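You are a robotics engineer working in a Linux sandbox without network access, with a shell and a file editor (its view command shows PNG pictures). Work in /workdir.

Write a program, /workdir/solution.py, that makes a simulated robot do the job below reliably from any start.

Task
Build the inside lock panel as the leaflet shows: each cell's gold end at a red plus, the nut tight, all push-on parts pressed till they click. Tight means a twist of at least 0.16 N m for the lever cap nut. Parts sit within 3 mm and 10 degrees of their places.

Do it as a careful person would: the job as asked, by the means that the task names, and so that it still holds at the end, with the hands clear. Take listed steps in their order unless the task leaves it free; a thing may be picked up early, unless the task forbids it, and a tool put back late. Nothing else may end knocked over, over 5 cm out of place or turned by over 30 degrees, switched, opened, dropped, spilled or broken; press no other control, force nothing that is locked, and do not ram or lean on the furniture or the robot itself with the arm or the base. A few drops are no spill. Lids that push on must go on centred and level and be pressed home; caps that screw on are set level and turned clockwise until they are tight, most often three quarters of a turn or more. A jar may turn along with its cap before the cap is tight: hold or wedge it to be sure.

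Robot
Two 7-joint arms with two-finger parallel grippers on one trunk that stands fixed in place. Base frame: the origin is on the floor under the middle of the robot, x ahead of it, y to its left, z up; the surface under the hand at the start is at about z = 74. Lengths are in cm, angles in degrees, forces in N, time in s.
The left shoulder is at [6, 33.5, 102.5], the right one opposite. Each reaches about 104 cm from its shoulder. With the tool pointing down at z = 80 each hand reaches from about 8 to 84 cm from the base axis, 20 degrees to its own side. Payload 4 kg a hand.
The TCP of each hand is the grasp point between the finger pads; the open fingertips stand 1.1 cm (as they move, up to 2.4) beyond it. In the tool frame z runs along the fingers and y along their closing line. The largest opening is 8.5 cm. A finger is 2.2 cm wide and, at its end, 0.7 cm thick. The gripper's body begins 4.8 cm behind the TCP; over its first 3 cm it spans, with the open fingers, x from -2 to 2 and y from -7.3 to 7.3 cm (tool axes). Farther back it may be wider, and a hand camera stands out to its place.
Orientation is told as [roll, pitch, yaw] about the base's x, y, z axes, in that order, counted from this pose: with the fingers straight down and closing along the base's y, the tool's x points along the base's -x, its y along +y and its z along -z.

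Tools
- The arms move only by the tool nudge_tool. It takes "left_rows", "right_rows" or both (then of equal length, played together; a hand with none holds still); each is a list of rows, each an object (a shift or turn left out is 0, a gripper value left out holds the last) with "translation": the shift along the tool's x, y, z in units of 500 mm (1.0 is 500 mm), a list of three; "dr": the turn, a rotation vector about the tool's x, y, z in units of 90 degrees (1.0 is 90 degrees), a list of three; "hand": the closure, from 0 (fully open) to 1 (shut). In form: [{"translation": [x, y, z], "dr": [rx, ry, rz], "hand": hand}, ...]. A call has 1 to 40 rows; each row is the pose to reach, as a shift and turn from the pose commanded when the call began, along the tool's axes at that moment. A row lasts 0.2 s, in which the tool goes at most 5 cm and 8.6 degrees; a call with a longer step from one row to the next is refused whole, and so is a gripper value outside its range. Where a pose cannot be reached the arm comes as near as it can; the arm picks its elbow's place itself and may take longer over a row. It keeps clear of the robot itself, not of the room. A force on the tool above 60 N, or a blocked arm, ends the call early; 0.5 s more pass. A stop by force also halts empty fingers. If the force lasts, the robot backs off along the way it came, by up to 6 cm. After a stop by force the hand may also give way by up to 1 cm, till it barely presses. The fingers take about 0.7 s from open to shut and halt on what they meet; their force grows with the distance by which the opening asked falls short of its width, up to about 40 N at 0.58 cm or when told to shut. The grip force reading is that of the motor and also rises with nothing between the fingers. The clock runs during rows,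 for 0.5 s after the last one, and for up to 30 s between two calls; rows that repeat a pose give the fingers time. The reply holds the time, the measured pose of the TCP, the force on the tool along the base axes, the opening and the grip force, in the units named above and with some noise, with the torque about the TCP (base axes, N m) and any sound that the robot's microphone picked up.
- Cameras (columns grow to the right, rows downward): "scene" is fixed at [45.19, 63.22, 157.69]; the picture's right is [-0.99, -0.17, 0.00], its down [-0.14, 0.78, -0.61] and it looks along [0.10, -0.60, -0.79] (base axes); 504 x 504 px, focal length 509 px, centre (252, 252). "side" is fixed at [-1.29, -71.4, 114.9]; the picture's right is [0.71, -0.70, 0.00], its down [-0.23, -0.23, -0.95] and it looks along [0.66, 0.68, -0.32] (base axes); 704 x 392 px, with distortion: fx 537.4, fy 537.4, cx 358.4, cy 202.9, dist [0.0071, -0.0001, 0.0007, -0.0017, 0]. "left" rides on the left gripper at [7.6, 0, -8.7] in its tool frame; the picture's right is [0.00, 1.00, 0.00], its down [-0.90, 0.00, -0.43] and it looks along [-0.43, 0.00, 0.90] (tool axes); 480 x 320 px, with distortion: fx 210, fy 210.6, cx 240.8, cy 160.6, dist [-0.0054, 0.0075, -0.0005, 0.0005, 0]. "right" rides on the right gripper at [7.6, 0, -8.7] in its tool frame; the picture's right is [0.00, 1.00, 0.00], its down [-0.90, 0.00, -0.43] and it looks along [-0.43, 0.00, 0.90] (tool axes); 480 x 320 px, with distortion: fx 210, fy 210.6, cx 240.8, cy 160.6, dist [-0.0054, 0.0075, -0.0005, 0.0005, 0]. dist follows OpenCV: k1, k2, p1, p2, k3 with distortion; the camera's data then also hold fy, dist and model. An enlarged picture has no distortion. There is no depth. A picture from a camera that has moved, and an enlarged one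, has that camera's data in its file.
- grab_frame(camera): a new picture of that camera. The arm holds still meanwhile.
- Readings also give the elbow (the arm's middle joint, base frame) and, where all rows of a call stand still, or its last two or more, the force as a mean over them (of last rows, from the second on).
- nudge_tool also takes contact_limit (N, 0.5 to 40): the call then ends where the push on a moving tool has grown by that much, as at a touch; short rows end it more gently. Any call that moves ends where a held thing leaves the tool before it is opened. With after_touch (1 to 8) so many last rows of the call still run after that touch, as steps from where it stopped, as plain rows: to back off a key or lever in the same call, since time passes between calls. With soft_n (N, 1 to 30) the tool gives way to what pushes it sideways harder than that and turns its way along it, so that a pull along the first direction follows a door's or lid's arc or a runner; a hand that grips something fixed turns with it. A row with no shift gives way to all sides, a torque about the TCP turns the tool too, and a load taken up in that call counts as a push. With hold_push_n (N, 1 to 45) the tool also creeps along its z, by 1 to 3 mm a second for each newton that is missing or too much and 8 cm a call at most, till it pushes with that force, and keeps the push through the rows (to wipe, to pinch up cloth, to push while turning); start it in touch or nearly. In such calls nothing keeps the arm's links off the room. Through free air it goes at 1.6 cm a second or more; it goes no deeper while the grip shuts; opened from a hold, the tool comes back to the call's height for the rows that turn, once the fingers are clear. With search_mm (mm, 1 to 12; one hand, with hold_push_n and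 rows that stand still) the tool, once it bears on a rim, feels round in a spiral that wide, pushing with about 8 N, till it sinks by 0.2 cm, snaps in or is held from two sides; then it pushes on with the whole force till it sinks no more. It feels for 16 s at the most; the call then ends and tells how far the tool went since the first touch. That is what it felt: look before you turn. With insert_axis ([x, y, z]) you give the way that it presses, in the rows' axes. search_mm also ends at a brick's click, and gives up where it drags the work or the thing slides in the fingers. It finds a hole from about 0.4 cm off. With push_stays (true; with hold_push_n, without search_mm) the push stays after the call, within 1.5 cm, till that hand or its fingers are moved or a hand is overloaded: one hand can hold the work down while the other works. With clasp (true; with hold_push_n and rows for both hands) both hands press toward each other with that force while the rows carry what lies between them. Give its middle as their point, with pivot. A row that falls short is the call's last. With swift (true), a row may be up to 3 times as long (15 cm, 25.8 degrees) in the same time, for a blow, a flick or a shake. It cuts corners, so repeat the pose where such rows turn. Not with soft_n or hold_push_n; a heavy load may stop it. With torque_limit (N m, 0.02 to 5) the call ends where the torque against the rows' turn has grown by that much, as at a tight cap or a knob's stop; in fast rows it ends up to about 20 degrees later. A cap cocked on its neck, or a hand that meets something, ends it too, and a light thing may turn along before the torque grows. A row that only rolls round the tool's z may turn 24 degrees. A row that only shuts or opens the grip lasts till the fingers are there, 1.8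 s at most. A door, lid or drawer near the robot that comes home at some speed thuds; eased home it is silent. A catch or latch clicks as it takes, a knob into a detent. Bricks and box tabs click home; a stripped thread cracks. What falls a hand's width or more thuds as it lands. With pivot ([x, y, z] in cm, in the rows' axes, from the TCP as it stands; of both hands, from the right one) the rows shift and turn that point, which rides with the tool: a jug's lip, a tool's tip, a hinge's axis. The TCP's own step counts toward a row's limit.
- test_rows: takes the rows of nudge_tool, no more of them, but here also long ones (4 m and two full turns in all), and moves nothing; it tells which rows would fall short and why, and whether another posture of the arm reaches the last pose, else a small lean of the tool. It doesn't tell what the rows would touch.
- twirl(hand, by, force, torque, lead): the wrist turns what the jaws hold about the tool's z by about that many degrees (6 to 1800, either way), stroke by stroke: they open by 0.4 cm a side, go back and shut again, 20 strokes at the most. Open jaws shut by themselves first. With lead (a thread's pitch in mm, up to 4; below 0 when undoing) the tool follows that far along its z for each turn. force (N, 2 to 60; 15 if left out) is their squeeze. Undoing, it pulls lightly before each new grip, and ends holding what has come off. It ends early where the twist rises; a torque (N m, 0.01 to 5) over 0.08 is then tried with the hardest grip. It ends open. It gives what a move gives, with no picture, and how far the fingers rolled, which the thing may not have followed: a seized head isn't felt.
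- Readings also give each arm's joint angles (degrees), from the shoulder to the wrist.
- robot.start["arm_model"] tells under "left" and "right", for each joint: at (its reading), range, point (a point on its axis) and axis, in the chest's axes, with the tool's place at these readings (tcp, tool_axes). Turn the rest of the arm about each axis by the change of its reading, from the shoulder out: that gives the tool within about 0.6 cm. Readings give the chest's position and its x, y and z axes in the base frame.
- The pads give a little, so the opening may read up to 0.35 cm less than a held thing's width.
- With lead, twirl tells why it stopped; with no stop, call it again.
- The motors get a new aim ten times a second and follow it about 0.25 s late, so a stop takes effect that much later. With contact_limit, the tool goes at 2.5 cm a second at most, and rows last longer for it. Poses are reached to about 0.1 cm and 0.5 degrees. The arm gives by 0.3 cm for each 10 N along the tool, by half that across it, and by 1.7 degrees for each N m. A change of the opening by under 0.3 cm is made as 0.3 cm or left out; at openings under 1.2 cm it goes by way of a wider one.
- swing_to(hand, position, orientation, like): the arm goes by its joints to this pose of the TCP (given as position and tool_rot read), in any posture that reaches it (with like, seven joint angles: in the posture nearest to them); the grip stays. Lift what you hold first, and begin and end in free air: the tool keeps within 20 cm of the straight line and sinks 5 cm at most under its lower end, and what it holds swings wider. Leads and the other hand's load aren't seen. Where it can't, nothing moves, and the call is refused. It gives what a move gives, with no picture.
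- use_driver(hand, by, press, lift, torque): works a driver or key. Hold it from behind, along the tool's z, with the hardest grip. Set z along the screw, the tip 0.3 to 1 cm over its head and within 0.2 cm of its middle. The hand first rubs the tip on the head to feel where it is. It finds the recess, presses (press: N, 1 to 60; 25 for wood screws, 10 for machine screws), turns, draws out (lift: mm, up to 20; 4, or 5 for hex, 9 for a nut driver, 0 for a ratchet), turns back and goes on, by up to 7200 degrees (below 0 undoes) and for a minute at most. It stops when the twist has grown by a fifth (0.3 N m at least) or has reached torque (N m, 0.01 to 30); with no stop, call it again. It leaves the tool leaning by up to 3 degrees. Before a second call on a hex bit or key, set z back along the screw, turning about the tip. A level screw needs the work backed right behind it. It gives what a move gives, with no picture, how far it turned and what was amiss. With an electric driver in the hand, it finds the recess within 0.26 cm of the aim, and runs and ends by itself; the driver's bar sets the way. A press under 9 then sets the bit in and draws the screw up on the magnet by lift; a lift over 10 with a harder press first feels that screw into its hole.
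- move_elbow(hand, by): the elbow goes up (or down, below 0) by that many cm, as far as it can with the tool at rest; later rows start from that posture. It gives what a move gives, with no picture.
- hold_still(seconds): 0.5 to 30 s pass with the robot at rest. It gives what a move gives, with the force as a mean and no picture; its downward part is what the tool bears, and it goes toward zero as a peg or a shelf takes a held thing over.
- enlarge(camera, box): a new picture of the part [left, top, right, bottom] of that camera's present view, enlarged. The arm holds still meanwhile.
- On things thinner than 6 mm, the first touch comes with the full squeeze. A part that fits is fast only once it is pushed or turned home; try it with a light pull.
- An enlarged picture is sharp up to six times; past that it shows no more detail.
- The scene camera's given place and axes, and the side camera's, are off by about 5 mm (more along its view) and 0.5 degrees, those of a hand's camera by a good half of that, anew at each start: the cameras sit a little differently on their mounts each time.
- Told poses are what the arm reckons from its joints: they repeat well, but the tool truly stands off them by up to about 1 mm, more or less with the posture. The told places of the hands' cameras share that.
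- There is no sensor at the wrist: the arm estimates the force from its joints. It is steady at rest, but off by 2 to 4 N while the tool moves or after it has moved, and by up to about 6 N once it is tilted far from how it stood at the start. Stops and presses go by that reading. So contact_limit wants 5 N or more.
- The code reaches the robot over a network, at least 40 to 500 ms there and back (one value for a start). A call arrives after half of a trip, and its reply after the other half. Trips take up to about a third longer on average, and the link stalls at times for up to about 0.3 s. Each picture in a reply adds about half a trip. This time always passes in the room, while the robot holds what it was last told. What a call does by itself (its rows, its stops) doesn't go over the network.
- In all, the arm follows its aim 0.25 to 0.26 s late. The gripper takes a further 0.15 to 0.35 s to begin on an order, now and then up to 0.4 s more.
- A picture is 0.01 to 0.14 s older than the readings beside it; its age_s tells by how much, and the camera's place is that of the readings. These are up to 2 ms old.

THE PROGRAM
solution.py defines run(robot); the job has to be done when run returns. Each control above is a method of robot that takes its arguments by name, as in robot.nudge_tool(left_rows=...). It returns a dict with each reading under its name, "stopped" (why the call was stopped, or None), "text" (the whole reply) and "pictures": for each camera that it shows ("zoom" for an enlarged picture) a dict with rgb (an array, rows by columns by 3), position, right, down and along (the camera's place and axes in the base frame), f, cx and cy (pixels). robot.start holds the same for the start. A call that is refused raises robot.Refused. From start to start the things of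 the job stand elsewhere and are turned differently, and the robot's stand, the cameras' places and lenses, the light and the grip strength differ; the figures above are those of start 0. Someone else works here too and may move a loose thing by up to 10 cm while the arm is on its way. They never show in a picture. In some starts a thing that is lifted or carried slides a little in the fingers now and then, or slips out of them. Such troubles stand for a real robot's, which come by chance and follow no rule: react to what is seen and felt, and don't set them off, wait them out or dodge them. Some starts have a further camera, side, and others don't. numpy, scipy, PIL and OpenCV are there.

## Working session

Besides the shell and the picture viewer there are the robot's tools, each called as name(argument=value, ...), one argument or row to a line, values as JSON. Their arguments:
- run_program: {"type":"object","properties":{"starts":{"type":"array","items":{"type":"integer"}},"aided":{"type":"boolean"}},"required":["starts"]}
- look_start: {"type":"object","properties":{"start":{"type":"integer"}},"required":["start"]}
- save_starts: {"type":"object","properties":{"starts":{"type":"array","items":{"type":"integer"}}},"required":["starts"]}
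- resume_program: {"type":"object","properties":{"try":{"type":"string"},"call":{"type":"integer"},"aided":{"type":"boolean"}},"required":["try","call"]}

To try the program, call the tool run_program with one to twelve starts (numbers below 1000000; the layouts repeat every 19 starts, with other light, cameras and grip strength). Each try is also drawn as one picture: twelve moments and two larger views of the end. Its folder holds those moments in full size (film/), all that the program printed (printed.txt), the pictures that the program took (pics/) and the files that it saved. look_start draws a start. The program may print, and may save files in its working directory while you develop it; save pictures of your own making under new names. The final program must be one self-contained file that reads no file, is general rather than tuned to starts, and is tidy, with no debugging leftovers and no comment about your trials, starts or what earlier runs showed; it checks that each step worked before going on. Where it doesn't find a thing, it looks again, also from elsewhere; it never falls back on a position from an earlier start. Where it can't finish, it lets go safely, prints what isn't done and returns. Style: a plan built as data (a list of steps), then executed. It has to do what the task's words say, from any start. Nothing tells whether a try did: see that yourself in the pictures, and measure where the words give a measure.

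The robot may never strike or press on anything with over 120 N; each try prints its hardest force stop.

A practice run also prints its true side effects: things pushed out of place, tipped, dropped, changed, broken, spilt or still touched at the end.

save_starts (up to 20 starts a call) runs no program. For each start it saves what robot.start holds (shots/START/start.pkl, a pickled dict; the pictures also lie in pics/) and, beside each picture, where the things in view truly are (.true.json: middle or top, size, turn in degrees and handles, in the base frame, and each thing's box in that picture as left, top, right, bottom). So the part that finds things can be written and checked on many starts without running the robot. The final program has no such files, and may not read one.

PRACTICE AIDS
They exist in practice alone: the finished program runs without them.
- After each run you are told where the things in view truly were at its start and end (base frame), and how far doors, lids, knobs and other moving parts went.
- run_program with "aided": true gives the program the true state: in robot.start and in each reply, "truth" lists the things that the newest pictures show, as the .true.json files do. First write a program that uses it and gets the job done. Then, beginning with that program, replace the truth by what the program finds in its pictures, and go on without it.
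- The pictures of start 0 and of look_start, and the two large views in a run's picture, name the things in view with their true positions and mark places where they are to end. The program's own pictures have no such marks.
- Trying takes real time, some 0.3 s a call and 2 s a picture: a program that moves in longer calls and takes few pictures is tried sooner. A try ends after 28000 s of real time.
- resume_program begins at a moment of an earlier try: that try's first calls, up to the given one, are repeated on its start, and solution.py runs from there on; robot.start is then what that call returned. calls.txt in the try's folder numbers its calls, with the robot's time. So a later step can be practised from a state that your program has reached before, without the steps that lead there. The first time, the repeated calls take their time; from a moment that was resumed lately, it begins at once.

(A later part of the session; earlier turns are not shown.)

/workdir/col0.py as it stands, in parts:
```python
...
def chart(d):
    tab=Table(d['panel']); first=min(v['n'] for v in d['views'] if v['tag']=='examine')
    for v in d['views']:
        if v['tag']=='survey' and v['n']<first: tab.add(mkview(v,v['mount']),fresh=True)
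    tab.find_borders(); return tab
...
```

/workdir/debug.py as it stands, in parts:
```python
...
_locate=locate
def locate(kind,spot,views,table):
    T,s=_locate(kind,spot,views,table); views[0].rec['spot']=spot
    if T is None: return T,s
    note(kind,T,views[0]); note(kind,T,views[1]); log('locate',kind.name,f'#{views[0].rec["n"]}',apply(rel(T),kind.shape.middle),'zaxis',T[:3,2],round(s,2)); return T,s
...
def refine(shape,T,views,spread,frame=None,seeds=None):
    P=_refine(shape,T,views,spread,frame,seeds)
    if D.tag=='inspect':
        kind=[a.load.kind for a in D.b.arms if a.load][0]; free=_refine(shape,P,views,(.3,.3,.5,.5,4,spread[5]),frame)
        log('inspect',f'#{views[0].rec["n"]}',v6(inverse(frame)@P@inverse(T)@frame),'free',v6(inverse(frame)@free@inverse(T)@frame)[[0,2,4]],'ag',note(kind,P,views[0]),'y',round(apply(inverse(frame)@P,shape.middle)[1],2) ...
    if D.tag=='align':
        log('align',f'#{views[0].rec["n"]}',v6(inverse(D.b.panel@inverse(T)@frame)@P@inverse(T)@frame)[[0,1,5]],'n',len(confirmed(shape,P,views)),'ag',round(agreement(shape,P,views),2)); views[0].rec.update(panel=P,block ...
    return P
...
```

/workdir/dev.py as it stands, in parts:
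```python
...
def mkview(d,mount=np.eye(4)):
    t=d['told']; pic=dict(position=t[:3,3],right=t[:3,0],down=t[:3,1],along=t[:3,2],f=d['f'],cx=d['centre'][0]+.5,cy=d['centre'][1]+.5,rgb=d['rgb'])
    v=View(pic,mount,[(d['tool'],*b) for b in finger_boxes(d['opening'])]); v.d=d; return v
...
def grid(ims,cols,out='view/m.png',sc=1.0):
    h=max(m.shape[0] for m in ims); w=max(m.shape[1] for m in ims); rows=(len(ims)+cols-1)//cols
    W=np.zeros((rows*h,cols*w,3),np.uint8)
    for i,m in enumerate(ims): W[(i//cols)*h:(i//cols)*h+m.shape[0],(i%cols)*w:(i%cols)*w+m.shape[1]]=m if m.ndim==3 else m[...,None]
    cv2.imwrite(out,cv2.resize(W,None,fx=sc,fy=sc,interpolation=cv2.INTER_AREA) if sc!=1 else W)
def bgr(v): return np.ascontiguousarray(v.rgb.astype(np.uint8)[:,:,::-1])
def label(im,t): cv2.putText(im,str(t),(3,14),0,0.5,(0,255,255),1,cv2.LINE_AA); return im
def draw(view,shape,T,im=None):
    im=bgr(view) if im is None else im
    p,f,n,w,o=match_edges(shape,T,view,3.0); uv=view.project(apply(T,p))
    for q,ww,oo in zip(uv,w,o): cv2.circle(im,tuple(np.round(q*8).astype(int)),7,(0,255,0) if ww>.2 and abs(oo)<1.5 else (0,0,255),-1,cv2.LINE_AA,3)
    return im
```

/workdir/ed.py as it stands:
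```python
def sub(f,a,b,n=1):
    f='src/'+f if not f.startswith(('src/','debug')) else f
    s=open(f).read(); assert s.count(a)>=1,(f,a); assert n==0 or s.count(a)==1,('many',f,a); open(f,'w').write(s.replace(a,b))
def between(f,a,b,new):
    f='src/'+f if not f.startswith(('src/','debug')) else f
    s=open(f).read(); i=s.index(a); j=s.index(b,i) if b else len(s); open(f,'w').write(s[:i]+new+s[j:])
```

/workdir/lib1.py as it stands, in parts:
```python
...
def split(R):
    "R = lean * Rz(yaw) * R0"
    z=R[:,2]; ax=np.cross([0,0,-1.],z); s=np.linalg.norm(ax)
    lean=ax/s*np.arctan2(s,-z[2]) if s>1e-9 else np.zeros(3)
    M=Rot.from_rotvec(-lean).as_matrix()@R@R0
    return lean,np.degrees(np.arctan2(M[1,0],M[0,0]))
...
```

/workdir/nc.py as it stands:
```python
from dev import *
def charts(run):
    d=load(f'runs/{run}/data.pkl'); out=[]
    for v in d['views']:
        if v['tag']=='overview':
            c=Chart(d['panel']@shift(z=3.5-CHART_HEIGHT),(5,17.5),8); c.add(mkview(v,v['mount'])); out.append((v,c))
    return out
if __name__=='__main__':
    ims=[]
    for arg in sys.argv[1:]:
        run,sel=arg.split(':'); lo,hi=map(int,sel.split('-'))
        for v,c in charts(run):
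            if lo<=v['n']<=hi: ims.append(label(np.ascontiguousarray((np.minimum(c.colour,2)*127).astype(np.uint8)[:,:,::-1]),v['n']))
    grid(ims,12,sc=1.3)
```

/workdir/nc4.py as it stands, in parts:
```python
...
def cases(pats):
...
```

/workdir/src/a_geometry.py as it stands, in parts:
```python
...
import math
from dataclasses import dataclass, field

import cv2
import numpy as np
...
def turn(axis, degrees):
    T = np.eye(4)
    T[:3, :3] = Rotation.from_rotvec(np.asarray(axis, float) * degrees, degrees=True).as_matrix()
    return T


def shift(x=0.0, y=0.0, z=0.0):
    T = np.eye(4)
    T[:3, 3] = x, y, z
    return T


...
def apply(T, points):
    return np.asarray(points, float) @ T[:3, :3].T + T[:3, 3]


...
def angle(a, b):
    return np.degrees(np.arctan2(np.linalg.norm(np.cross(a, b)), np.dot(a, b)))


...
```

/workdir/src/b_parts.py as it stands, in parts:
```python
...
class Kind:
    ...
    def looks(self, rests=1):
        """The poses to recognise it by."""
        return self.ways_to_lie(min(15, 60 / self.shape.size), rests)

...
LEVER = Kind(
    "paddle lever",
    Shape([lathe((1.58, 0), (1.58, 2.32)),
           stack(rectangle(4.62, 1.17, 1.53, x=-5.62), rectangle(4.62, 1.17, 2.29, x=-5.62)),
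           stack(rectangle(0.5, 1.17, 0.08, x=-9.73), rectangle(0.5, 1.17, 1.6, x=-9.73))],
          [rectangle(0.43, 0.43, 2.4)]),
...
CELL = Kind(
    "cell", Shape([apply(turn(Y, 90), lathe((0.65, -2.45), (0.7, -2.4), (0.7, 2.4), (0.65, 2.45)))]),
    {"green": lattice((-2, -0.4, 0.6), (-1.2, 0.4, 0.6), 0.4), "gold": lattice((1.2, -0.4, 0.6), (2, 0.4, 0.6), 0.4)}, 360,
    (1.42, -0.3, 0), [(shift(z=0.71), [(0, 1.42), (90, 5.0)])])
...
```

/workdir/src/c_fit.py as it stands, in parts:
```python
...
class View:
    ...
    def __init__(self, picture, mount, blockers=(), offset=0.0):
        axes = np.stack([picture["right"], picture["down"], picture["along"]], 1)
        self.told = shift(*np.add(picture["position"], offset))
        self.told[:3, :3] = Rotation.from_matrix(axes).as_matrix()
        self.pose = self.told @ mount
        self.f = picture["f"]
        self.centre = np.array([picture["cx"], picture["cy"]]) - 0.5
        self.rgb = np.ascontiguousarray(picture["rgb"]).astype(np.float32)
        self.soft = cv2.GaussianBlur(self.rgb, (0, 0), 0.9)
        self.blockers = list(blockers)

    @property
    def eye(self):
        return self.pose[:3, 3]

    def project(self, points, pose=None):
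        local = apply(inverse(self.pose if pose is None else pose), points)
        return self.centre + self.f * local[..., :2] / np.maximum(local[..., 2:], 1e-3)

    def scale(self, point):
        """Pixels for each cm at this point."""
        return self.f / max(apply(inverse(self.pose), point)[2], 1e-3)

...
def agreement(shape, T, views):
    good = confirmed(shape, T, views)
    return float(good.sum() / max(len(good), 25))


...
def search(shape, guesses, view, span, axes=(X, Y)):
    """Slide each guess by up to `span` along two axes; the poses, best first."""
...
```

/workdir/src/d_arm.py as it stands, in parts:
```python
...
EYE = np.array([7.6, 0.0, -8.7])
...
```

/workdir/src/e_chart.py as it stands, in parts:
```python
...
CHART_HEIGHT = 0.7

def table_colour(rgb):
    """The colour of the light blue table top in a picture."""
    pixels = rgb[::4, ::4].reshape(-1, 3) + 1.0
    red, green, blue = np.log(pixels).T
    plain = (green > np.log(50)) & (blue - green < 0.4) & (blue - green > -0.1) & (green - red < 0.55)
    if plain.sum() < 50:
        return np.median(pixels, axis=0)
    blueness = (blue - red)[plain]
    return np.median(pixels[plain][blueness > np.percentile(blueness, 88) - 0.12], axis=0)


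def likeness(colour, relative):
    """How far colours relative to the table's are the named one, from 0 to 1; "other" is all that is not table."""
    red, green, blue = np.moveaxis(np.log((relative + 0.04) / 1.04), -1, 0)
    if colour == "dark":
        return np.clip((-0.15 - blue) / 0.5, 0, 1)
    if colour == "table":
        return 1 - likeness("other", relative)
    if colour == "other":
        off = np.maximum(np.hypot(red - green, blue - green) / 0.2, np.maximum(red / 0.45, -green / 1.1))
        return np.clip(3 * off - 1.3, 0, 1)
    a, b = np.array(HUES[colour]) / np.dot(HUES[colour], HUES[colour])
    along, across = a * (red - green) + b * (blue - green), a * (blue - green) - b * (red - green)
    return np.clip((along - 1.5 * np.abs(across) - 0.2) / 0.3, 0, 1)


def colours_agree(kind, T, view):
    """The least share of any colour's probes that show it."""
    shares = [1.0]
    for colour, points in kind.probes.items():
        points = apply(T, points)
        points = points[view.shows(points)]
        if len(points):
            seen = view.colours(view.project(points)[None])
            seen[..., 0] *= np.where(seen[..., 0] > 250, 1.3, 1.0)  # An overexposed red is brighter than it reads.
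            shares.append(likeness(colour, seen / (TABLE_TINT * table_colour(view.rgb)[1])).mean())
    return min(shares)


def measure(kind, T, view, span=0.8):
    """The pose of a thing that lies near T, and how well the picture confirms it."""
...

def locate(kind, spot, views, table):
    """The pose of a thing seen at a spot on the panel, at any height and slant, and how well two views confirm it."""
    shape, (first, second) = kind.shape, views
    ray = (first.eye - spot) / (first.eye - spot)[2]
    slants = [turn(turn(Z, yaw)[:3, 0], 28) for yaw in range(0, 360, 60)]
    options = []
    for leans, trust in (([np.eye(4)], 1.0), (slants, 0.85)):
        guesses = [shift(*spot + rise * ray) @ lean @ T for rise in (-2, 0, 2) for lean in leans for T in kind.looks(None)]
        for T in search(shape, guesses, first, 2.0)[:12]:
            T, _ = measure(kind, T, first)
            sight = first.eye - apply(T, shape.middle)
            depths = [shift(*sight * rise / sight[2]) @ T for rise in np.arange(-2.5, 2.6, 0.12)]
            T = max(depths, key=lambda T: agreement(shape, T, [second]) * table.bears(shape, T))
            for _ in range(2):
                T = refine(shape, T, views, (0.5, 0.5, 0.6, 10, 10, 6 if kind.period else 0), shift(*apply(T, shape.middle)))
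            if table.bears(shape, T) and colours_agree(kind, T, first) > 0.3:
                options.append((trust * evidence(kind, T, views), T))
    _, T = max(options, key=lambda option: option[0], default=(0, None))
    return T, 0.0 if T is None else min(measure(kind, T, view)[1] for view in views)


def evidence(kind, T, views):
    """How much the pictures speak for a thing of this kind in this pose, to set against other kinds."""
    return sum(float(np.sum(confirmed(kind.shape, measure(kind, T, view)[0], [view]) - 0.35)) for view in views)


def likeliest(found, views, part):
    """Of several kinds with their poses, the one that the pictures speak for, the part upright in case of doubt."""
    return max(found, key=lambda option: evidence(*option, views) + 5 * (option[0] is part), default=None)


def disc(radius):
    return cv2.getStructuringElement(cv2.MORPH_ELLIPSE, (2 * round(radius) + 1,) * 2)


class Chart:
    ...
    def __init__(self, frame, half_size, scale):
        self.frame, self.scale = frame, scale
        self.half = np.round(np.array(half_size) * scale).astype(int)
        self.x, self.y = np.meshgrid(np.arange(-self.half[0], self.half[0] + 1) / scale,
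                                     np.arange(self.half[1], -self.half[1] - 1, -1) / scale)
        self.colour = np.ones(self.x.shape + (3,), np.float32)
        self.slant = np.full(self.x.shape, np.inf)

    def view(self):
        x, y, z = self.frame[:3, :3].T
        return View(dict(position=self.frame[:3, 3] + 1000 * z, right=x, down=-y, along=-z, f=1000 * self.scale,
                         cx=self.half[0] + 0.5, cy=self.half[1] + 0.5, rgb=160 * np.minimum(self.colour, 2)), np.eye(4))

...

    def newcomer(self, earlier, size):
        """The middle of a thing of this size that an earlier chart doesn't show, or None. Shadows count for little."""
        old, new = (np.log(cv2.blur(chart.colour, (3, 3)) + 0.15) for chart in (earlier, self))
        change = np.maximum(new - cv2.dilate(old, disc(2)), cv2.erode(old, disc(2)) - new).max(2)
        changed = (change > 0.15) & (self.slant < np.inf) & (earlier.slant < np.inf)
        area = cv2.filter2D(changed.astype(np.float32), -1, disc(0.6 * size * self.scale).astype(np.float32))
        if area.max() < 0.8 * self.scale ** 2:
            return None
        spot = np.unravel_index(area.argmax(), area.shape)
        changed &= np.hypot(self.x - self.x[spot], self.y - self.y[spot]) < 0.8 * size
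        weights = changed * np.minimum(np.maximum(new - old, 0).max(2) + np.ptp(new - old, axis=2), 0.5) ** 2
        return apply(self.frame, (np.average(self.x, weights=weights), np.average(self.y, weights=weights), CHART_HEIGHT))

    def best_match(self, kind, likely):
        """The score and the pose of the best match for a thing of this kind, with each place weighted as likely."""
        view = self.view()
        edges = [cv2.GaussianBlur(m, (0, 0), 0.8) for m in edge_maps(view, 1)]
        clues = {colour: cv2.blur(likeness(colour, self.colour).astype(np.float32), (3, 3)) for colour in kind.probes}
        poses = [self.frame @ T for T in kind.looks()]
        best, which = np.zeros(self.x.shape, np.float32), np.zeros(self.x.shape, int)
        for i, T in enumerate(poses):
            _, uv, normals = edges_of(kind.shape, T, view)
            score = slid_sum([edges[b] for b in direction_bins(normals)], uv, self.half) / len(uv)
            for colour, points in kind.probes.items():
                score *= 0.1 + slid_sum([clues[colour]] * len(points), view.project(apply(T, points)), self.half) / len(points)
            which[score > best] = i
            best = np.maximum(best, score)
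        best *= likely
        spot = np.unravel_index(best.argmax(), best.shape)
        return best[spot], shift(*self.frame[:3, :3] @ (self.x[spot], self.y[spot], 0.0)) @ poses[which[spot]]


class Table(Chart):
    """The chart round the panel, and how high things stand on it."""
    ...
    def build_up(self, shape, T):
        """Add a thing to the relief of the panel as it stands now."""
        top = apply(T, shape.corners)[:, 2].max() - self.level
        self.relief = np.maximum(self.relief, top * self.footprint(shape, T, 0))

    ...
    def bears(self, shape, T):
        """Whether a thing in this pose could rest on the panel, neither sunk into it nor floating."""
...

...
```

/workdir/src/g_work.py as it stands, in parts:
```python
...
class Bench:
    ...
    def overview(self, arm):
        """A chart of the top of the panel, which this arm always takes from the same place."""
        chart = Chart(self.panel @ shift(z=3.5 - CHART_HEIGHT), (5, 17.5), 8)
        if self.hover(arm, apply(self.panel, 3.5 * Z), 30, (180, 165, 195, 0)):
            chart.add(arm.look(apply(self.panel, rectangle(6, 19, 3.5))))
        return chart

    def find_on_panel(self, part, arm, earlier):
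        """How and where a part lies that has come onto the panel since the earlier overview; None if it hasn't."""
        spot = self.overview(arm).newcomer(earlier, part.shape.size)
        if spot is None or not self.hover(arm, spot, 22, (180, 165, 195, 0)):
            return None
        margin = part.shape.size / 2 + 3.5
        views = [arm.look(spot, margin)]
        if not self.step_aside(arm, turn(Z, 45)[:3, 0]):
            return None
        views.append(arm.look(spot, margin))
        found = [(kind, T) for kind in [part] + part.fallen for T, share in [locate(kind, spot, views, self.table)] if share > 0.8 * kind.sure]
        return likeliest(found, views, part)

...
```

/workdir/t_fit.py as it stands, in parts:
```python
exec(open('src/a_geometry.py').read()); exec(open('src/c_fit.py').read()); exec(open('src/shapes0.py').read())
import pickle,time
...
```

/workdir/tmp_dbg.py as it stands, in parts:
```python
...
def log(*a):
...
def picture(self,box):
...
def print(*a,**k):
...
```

View /workdir/view/m.png

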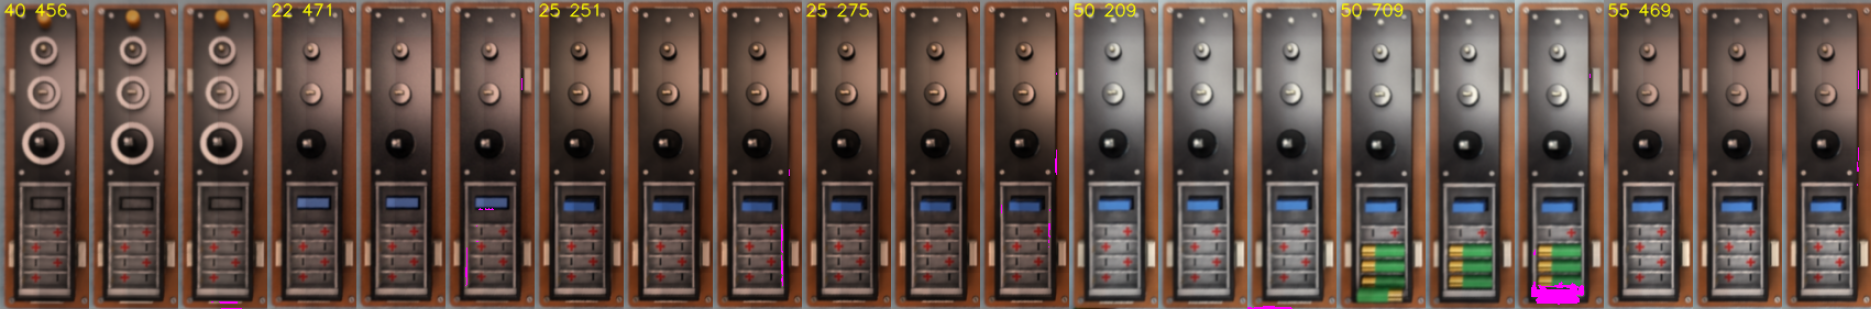

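```bash
cd /workdir && cat > nc6.py <<'EOF'
from nc4 import *
C=list(cases(['033','034']))
def nc(self,earlier,size,mode):
    old, new = (np.log(cv2.blur(chart.colour, (3, 3)) + 0.15) for chart in (earlier, self))
    change = np.maximum(new - cv2.dilate(old, disc(2)), cv2.erode(old, disc(2)) - new).max(2)
    changed = ((change > 0.15) & (self.slant < np.inf) & (earlier.slant < np.inf)).astype(np.float32)
    changed = cv2.morphologyEx(changed, cv2.MORPH_OPEN, np.ones((3,3)))
    area = cv2.filter2D(changed, -1, disc(0.6 * size * self.scale).astype(np.float32),borderType=cv2.BORDER_CONSTANT)
    if area.max() < 0.8 * self.scale ** 2: return None
    spot = np.unravel_index(area.argmax(), area.shape)
    changed = (changed>0)&(np.hypot(self.x - self.x[spot], self.y - self.y[spot]) < 0.8 * size)
    if mode==0: w=changed*1.0
    if mode==1: w=changed * np.minimum(np.maximum(new - old, 0).max(2) + np.ptp(new - old, axis=2), 0.5) ** 2
    if mode==2: w=changed * np.minimum(change,0.5)**2
    if mode==3: return apply(self.frame,((self.x[changed].min()+self.x[changed].max())/2,(self.y[changed].min()+self.y[changed].max())/2,CHART_HEIGHT))
    return apply(self.frame, (np.average(self.x, weights=w), np.average(self.y, weights=w), CHART_HEIGHT))
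for mode in range(4):
    out={}
    for run,d,k,fresh,done,v,ref,c,ts,nx in C:
        if k is LEVER: continue
        s=nc(c,ref,k.shape.size,mode); eye=mkview(v,v['mount']).eye
        if (s is None)!=(not ts): mode or print('MISMATCH',run,v['n'],k.name)
        elif ts and fresh:
            t=np.array(ts[0]['centre']); p=eye+(t-eye)*(s[2]-eye[2])/(t[2]-eye[2]); out.setdefault(k.name.split()[-1],[]).append(round(float(np.linalg.norm((s-p)[:2])),1))
    print(mode,{k:sorted(v)[::-1][:3] for k,v in out.items()})
EOF
./py nc6.py
```

```text
MISMATCH 033_start50 88 large trim ring
MISMATCH 033_start50 154 large trim ring
MISMATCH 034_start40 574 cell
MISMATCH 034_start45 722 cell
MISMATCH 034_start50 209 cell
MISMATCH 034_start50 475 cell
MISMATCH 034_start50 709 cell bay cover
MISMATCH 034_start50 722 cell bay cover
0 {'ring': [0.9, 0.6, 0.6], 'lens': [0.5, 0.5, 0.1], 'piece': [0.4, 0.4], 'nut': [0.7, 0.4, 0.3], 'button': [0.5], 'module': [0.4, 0.3, 0.3], 'cell': [0.5, 0.2, 0.2], 'cover': [1.6, 0.7, 0.7]}
1 {'ring': [1.1, 1.0, 0.9], 'lens': [0.3, 0.2, 0.1], 'piece': [0.4, 0.4], 'nut': [0.4, 0.3, 0.3], 'button': [0.4], 'module': [0.3, 0.3, 0.3], 'cell': [0.4, 0.2, 0.2], 'cover': [2.3, 1.6, 1.3]}
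2 {'ring': [1.0, 0.9, 0.7], 'lens': [0.4, 0.4, 0.1], 'piece': [0.4, 0.4], 'nut': [0.4, 0.4, 0.3], 'button': [0.5], 'module': [0.3, 0.3, 0.3], 'cell': [0.5, 0.4, 0.3], 'cover': [1.2, 1.2, 1.0]}
3 {'ring': [0.5, 0.5, 0.4], 'lens': [0.5, 0.5, 0.1], 'piece': [0.5, 0.4], 'nut': [0.4, 0.4, 0.3], 'button': [0.5], 'module': [0.6, 0.5, 0.4], 'cell': [0.9, 0.6, 0.2], 'cover': [3.1, 1.3, 0.3]}
```

```bash
cd /workdir && ./py - <<'EOF'
from ed import *
between('e_chart.py','    def newcomer(','    def best_match(','''    def newcomer(self, earlier, size):
        """The middle of a thing of this size that an earlier chart doesn't show, or None."""
        old, new = (np.log(cv2.blur(chart.colour, (3, 3)) + 0.15) for chart in (earlier, self))
        changed = np.maximum(new - cv2.dilate(old, disc(2)), cv2.erode(old, disc(2)) - new).max(2) > 0.15
        changed &= (self.slant < np.inf) & (earlier.slant < np.inf)
        changed = cv2.morphologyEx(changed.astype(np.float32), cv2.MORPH_OPEN, np.ones((3, 3)))
        area = cv2.filter2D(changed, -1, disc(0.6 * size * self.scale).astype(np.float32), borderType=cv2.BORDER_CONSTANT)
        if area.max() < 0.8 * self.scale ** 2:
            return None
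        spot = np.unravel_index(area.argmax(), area.shape)
        patch = (changed > 0) & (np.hypot(self.x - self.x[spot], self.y - self.y[spot]) < 0.8 * size)
        return apply(self.frame, (self.x[patch].mean(), self.y[patch].mean(), CHART_HEIGHT))

''')
sub('g_work.py','(5, 17.5), 8)','(5, 17), 8)')
sub('e_chart.py','''np.round(np.array(half_size) * scale).astype(int)''','''np.array(half_size) * scale''')
between('e_chart.py','def locate(','def evidence(','''def locate(kind, spot, eye, views, table):
    """The pose of a thing on the panel that was seen at a spot from an eye, and how well two more views confirm it."""
    shape, (first, second) = kind.shape, views
    places = [shift(*spot + rise * (eye - spot) / (eye - spot)[2]) for rise in (-2, -0.7, 0.6, 2)]
    slants = [turn(turn(Z, yaw)[:3, 0], 28) for yaw in range(0, 360, 60)]
    options = []
    for leans, trust in (([np.eye(4)], 1.0), (slants, 0.85)):
        guesses = [place @ lean @ T for place in places for lean in leans for T in kind.looks(None)]
        for T in search(shape, guesses, first, 0.6 if kind is CELL else 2.0)[:16]:
            T, _ = measure(kind, T, first, 0.3)
            sight = first.eye - apply(T, shape.middle)
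            depths = [shift(*sight * rise / sight[2]) @ T for rise in np.arange(-2.5, 2.6, 0.12)]
            T = max(depths, key=lambda T: agreement(shape, T, [second]) * hue(kind, T, second) * table.bears(shape, T))
            for _ in range(2):
                T = refine(shape, T, views, (0.5, 0.5, 0.6, 10, 10, 6 if kind.period else 0), shift(*apply(T, shape.middle)))
            if table.bears(shape, T):
                options.append((trust * evidence(kind, T, views) * hue(kind,T,first)* hue(kind,T,second), T))
    _, T = max(options, key=lambda option: option[0], default=(0, None))
    return T, 0.0 if T is None else min(measure(kind, T, view, 0.3)[1] for view in views)


def hue(kind, T, view):
    return 0.2 + colours_agree(kind, T, view)


''')
sub('g_work.py','''        spot = self.overview(arm).newcomer(earlier, part.shape.size)
''','''        spot, eye = self.overview(arm).newcomer(earlier, part.shape.size), apply(arm.pose, EYE)
''')
sub('g_work.py','locate(kind, spot, views, self.table)','locate(kind, spot, eye, views, self.table)')
sub('debug.py','locate(kind,spot,views,table)','locate(kind,spot,eye,views,table)',0)
EOF
sed -i 's/(5,17.5),8/(5,17),8/' nc.py
cat > lo.py <<'EOF'
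from nc4 import *
ims=[]; only=[a[1:] for a in sys.argv[1:] if a[0]=='+']; every='all' in sys.argv
for run,d,part,fresh,done,v,ref,c,ts,nx in cases([a for a in sys.argv[1:] if a[0]=='0']):
    if not (fresh or every) or not ts or part is LEVER or len(nx)<2 or 'spot' not in nx[0] or (only and not any(part.name.endswith(o) for o in only)): continue
    table=Table(d['panel'])
    for s in done: table.build_up(s.kind.shape,d['panel']@s.seat)
    views=[mkview(x,x['mount']) for x in nx]; spot=c.newcomer(ref,part.shape.size); eye=mkview(v,v['mount']).eye; t0=time.process_time()
    if spot is None: continue
    res=[(k,*locate(k,spot,eye,views,table)) for k in [part]+part.fallen]
    best=likeliest([(k,T) for k,T,s in res if s>0.8*k.sure],views,part); t=ts[0]
    s=f"{run[-2:]} {nx[0]['n']:4d} {part.name.split()[-1]:6s} true {(np.array(t['centre'])-d['panel'][:3,3]).round(1)} t{t['tilt']} |"
    if best:
        k,T=best; mid=apply(T,k.shape.middle) if len(k.shape.solids+k.shape.hull) else apply(T,k.shape.middle/2)
        s+=f"{k.name[len(part.name):]} err {mid-t['centre']} t{angle(T[:3,2],Z):.0f}"
    print(s,[round(float(x[2]),2) for x in res],f'{time.process_time()-t0:.0f}s',flush=True)
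    for w in views: ims.append(label(draw(w,best[0].shape,best[1]) if best else bgr(w),f"{run[-2:]} {nx[0]['n']}"))
grid(ims[:36],6,sc=0.6)
EOF
./py lo.py 034
```

```text
22  140 module true [ 0.1 -5.4  3.2] t13 | err [-0.08  0.04 -0.35] t3 [0.59, 0.46, 0.27] 23s
22  334 cell   true [  1.1 -10.8   3.3] t135 | err [ 0.11 -0.14  0.03] t2 [0.91] 7s
22  650 cell   true [ 0.  -7.3  2.3] t48 | err [ 0.08 -0.32  0.03] t5 [0.58] 7s
22  831 cover  true [-0.6 -9.   4.1] t0 | err [-0.01 -0.33 -0.01] t0 [0.8] 14s
25  116 module true [ 0.1 -5.9  3.5] t1 | err [-0.1   0.05 -0.18] t1 [0.85, 0.85, 0.48] 25s
25  479 cell   true [ 0.2 -7.5  2.8] t69 | err [ 0.11 -0.07  0.57] t22 [0.62] 7s
25  686 cover  true [ -2.2 -10.4   4.4] t9 | err [-0.06  0.03 -0.02] t9 [0.95] 14s
40  115 module true [ 0.7 -6.7  2.6] t76 | err [-0.09  0.02  0.02] t77 [0.9, 0.47, 0.5] 24s
40  300 cell   true [  0.1 -12.9   2.9] t23 | err [ 0.06  0.24 -0.06] t4 [0.7] 8s
40  665 cover  true [ 0.2 -9.7  4. ] t0 | err [-0.13  0.06  0.  ] t1 [0.75] 14s
45  135 module true [ 1.  -7.2  3.2] t76 | err [-0.08  0.17  0.02] t74 [0.89, 0.54, 0.53] 25s
45  259 cell   true [ -0.  -13.5   3.4] t107 | err [0.05 0.11 0.12] t1 [0.84] 8s
45  815 cover  true [ -5.1 -14.2   2.2] t39 | err [ 0.13 -0.13  0.35] t31 [0.48] 13s
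50  138 module true [ 0.1 -5.8  3.4] t3 | on a long edge err [-0.44  0.03 -0.18] t1 [0.0, 0.73, 0.0] 24s
50  244 cell   true [  0.3 -13.    3. ] t150 | err [-0.07  0.14  0.28] t3 [0.74] 8s
50  567 cover  true [  0.5 -10.1   4.6] t10 | err [-0.1   0.01  0.  ] t9 [0.92] 13s
55  263 module true [ 0.5 -5.9  3.2] t18 | err [-0.29  0.08  0.31] t6 [0.54, 0.71, 0.61] 22s
55  700 cell   true [ 0.2 -9.4  3.4] t51 | err [-0.01  0.2   0.47] t3 [0.65] 7s
55  984 cover  true [ 0.2 -8.8  4.2] t0 | err [-0.09 -0.54  0.06] t1 [0.65] 13s
```

View /workdir/view/m.png

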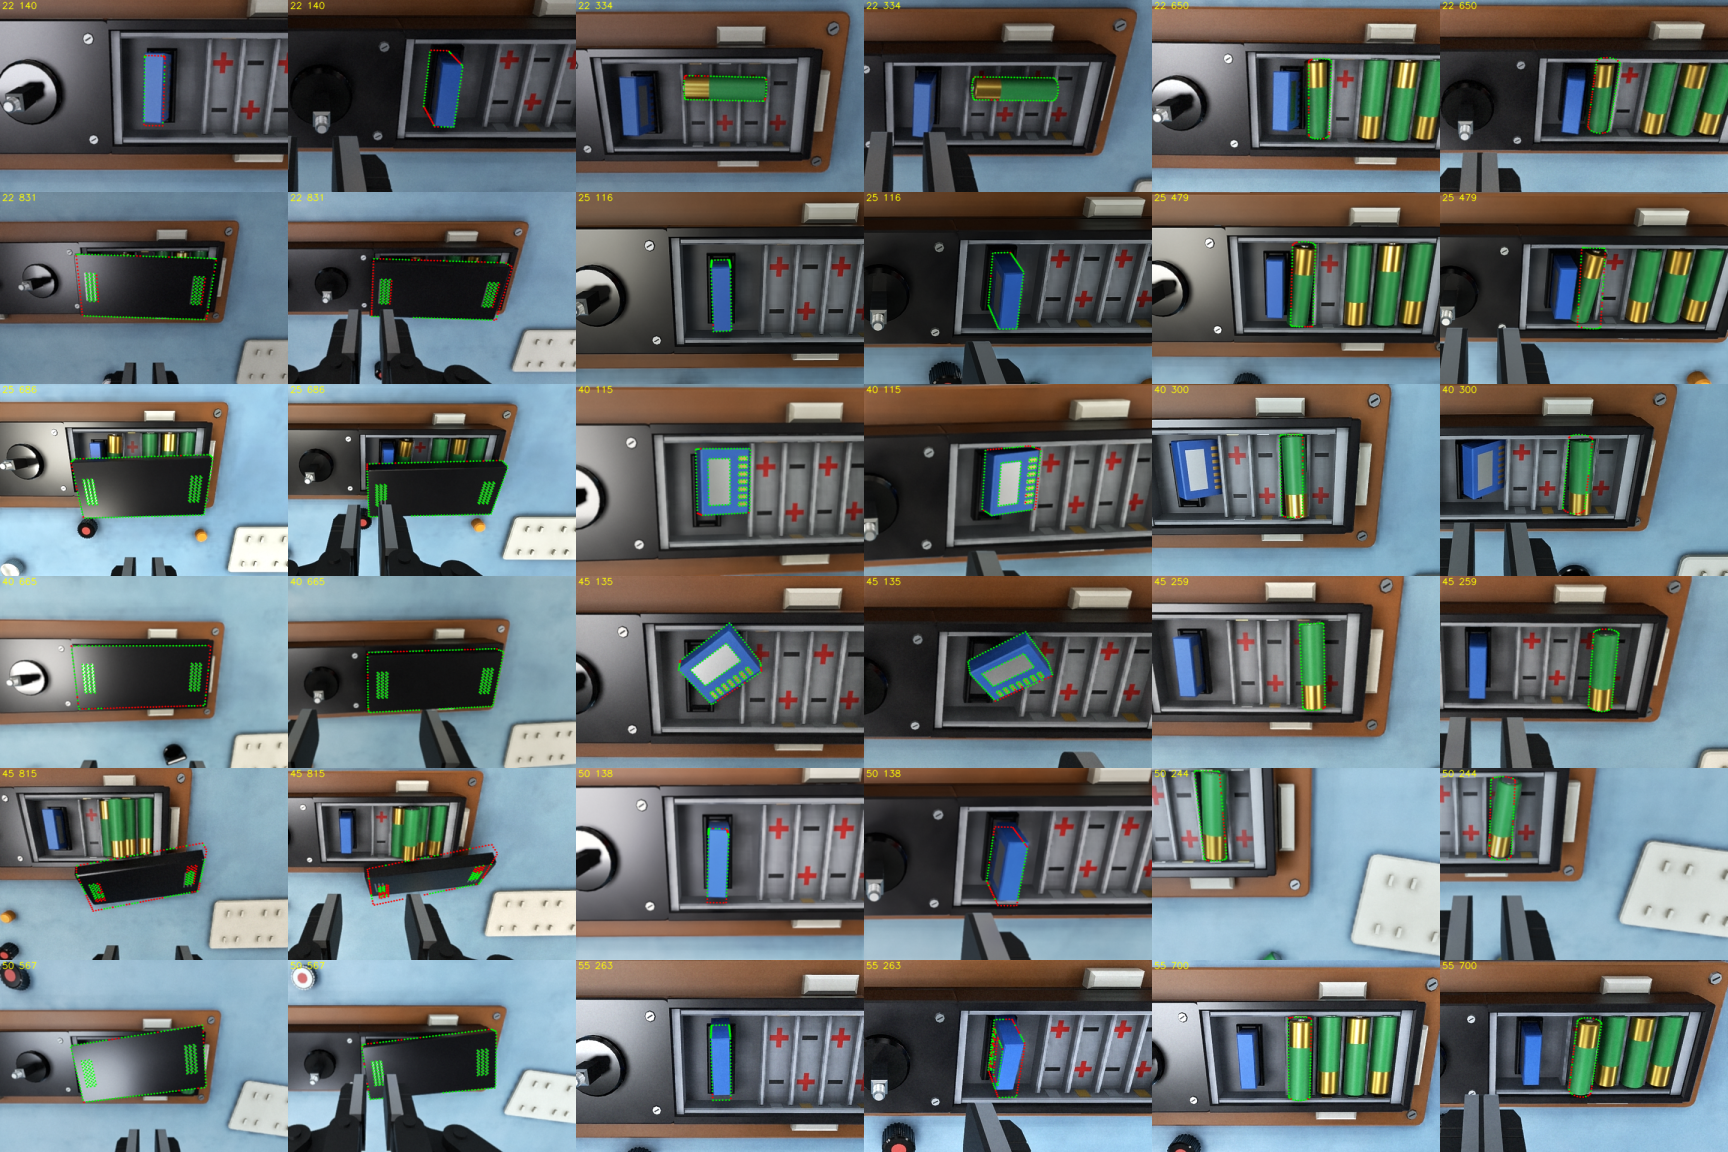

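```bash
cd /workdir && ./py - <<'EOF'
from ed import *
between('e_chart.py','def locate(','def evidence(','''def locate(kind, spot, eye, views, table):
    """The pose of a thing on the panel that was seen at a spot from an eye, and how well two more views confirm it."""
    shape, (first, second) = kind.shape, views

    def credit(T):
        return table.bears(shape, T) * math.prod(0.2 + colours_agree(kind, T, view) for view in views)

    def deepen(T):
        T, _ = measure(kind, T, first, 0.3)
        sight = first.eye - apply(T, shape.middle)
        depths = [shift(*sight * rise / sight[2]) @ T for rise in np.arange(-2.5, 2.6, 0.12)]
        T = max(depths, key=lambda T: agreement(shape, T, [second]) * credit(T))
        for _ in range(2):
            T = refine(shape, T, views, (0.5, 0.5, 0.6, 10, 10, 6 if kind.period else 0), shift(*apply(T, shape.middle)))
        return T

    places = [shift(*spot + rise * (eye - spot) / (eye - spot)[2]) for rise in (-2, -0.7, 0.6, 2)]
    slants = [turn(turn(Z, yaw)[:3, 0], 28) for yaw in range(0, 360, 60)]
    options = []
    for leans, trust in (([np.eye(4)], 1.0), (slants, 0.85)):
        guesses = [place @ lean @ T for place in places for lean in leans for T in kind.looks(None)]
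        poses = map(deepen, search(shape, guesses, first, 0.6 if kind is CELL else 2.0)[:16])
        options += [(trust * credit(T) * evidence(kind, T, views), T) for T in poses]
    worth, T = max(options, key=lambda option: option[0])
    return T, (worth > 0) * min(measure(kind, T, view, 0.3)[1] for view in views)


''')
sub('c_fit.py','''        self.blockers = list(blockers)
''','''        self.blockers = list(blockers)

    @cached_property
    def table_colour(self):
        """The colour of the light blue table top in this picture."""
        pixels = self.rgb[::4, ::4].reshape(-1, 3) + 1.0
        red, green, blue = np.log(pixels).T
        plain = (green > np.log(50)) & (blue - green < 0.4) & (blue - green > -0.1) & (green - red < 0.55)
        if plain.sum() < 50:
            return np.median(pixels, axis=0)
        blueness = (blue - red)[plain]
        return np.median(pixels[plain][blueness > np.percentile(blueness, 88) - 0.12], axis=0)
''')
between('e_chart.py','def table_colour(','def likeness(','')
sub('e_chart.py','table_colour(view.rgb)','view.table_colour',0)
sub('a_geometry.py','from dataclasses import dataclass, field\n','from dataclasses import dataclass, field\nfrom functools import cached_property\n')
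EOF
./py lo.py 034 +module; ./py lo.py 033;  (cat debug.py exp2.py; echo "SUBSET=range(0,6)") > tmp_dbg.py; sh mk.sh tmp_dbg.py
```

```text
22  140 module true [ 0.1 -5.4  3.2] t13 | err [-0.08  0.04 -0.35] t3 [0.59, 0.46, 0.27] 25s
25  116 module true [ 0.1 -5.9  3.5] t1 | err [-0.1   0.05 -0.18] t1 [0.85, 0.85, 0.48] 24s
40  115 module true [ 0.7 -6.7  2.6] t76 | err [-0.09  0.02  0.02] t77 [0.9, 0.47, 0.5] 25s
45  135 module true [ 1.  -7.2  3.2] t76 | err [-0.08  0.17  0.02] t74 [0.89, 0.54, 0.53] 26s
50  138 module true [ 0.1 -5.8  3.4] t3 | on a long edge err [-0.44  0.03 -0.18] t1 [0.0, 0.73, 0.0] 25s
55  263 module true [ 0.5 -5.9  3.2] t18 | err [-0.29  0.08  0.31] t6 [0.54, 0.71, 0.61] 24s
40   91 ring   true [0.1 1.2 3.9] t0 | err [-0.11  0.06 -0.01] t4 [0.59] 3s
40  158 ring   true [0.1 6.8 3.9] t0 | err [-0.16  0.07 -0.08] t4 [0.7] 2s
40  225 ring   true [-0.  14.9  3.9] t0 | err [-0.06  0.02 -0.06] t3 [0.89] 2s
40  294 lens   true [-2.5 13.4  4.2] t139 | upside down err [-0.    0.05  0.1 ] t141 [0.62, 0.64, 0.84] 12s
40  585 piece  true [0.2 6.7 5.5] t0 | err [-0.11  0.09  0.04] t1 [0.7, 0.58, 0.28] 23s
40  979 nut    true [0.2 1.3 8. ] t0 | err [-0.09  0.03  0.04] t2 [0.47, 0.3, 0.27] 11s
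45   91 ring   true [0.1 1.1 3.9] t0 | err [-0.05  0.11 -0.02] t3 [0.64] 2s
45  176 ring   true [1.2 3.4 4.5] t19 | err [-0.05  0.15 -0.01] t20 [0.85] 2s
45  242 ring   true [ 0.1 11.4  3.9] t0 | err [-0.11  0.17  0.02] t1 [0.65] 2s
45  310 lens   true [-3.2 11.3  4.2] t90 | on its side err [-0.05  0.07 -0.02] t94 [0.41, 0.84, 0.32] 11s
50  218 ring   true [ 0.8 11.8  4.4] t15 | err [-0.15 -0.02 -0.3 ] t13 [0.75] 2s
50  348 ring   true [ 0.2 11.6  3.9] t0 | err [-0.15 -0.03 -0.09] t5 [0.59] 2s
50  413 lens   true [-2.4 13.4  4.1] t0 | err [-0.1  -0.03 -0.01] t0 [0.95, 0.5, 0.74] 11s
50 1090 nut    true [0.3 1.2 8. ] t0 | err [-0.16 -0.02 -0.09] t1 [0.67, 0.32, 0.37] 11s
55   91 ring   true [-0.   1.2  3.9] t0 | err [-0.04  0.03 -0.13] t3 [0.72] 2s
55  177 ring   true [-0.   6.8  3.9] t0 | err [-0.04  0.05 -0.13] t4 [0.67] 2s
55  241 ring   true [ 1.7 11.7  4.6] t29 | err [-0.07  0.04 -0.17] t21 [0.64] 2s
55  433 lens   true [ 2.4 13.9  4.2] t90 | on its side err [-0.04  0.02 -0.09] t86 [0.38, 0.59, 0.44] 13s
55  670 button true [-2.1 13.2  4.3] t0 | err [-0.12  0.06 -0.05] t2 [0.7, 0.4, 0.45] 14s
55  768 piece  true [0.1 6.8 5.5] t0 | err [-0.04 -0.01  0.05] t1 [0.77, 0.34, 0.48] 25s
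55  934 nut    true [ 0.3 -0.6  5. ] t1 | err [-0.13  0.04 -0.15] t7 [0.7, 0.51, 0.47] 12s
```

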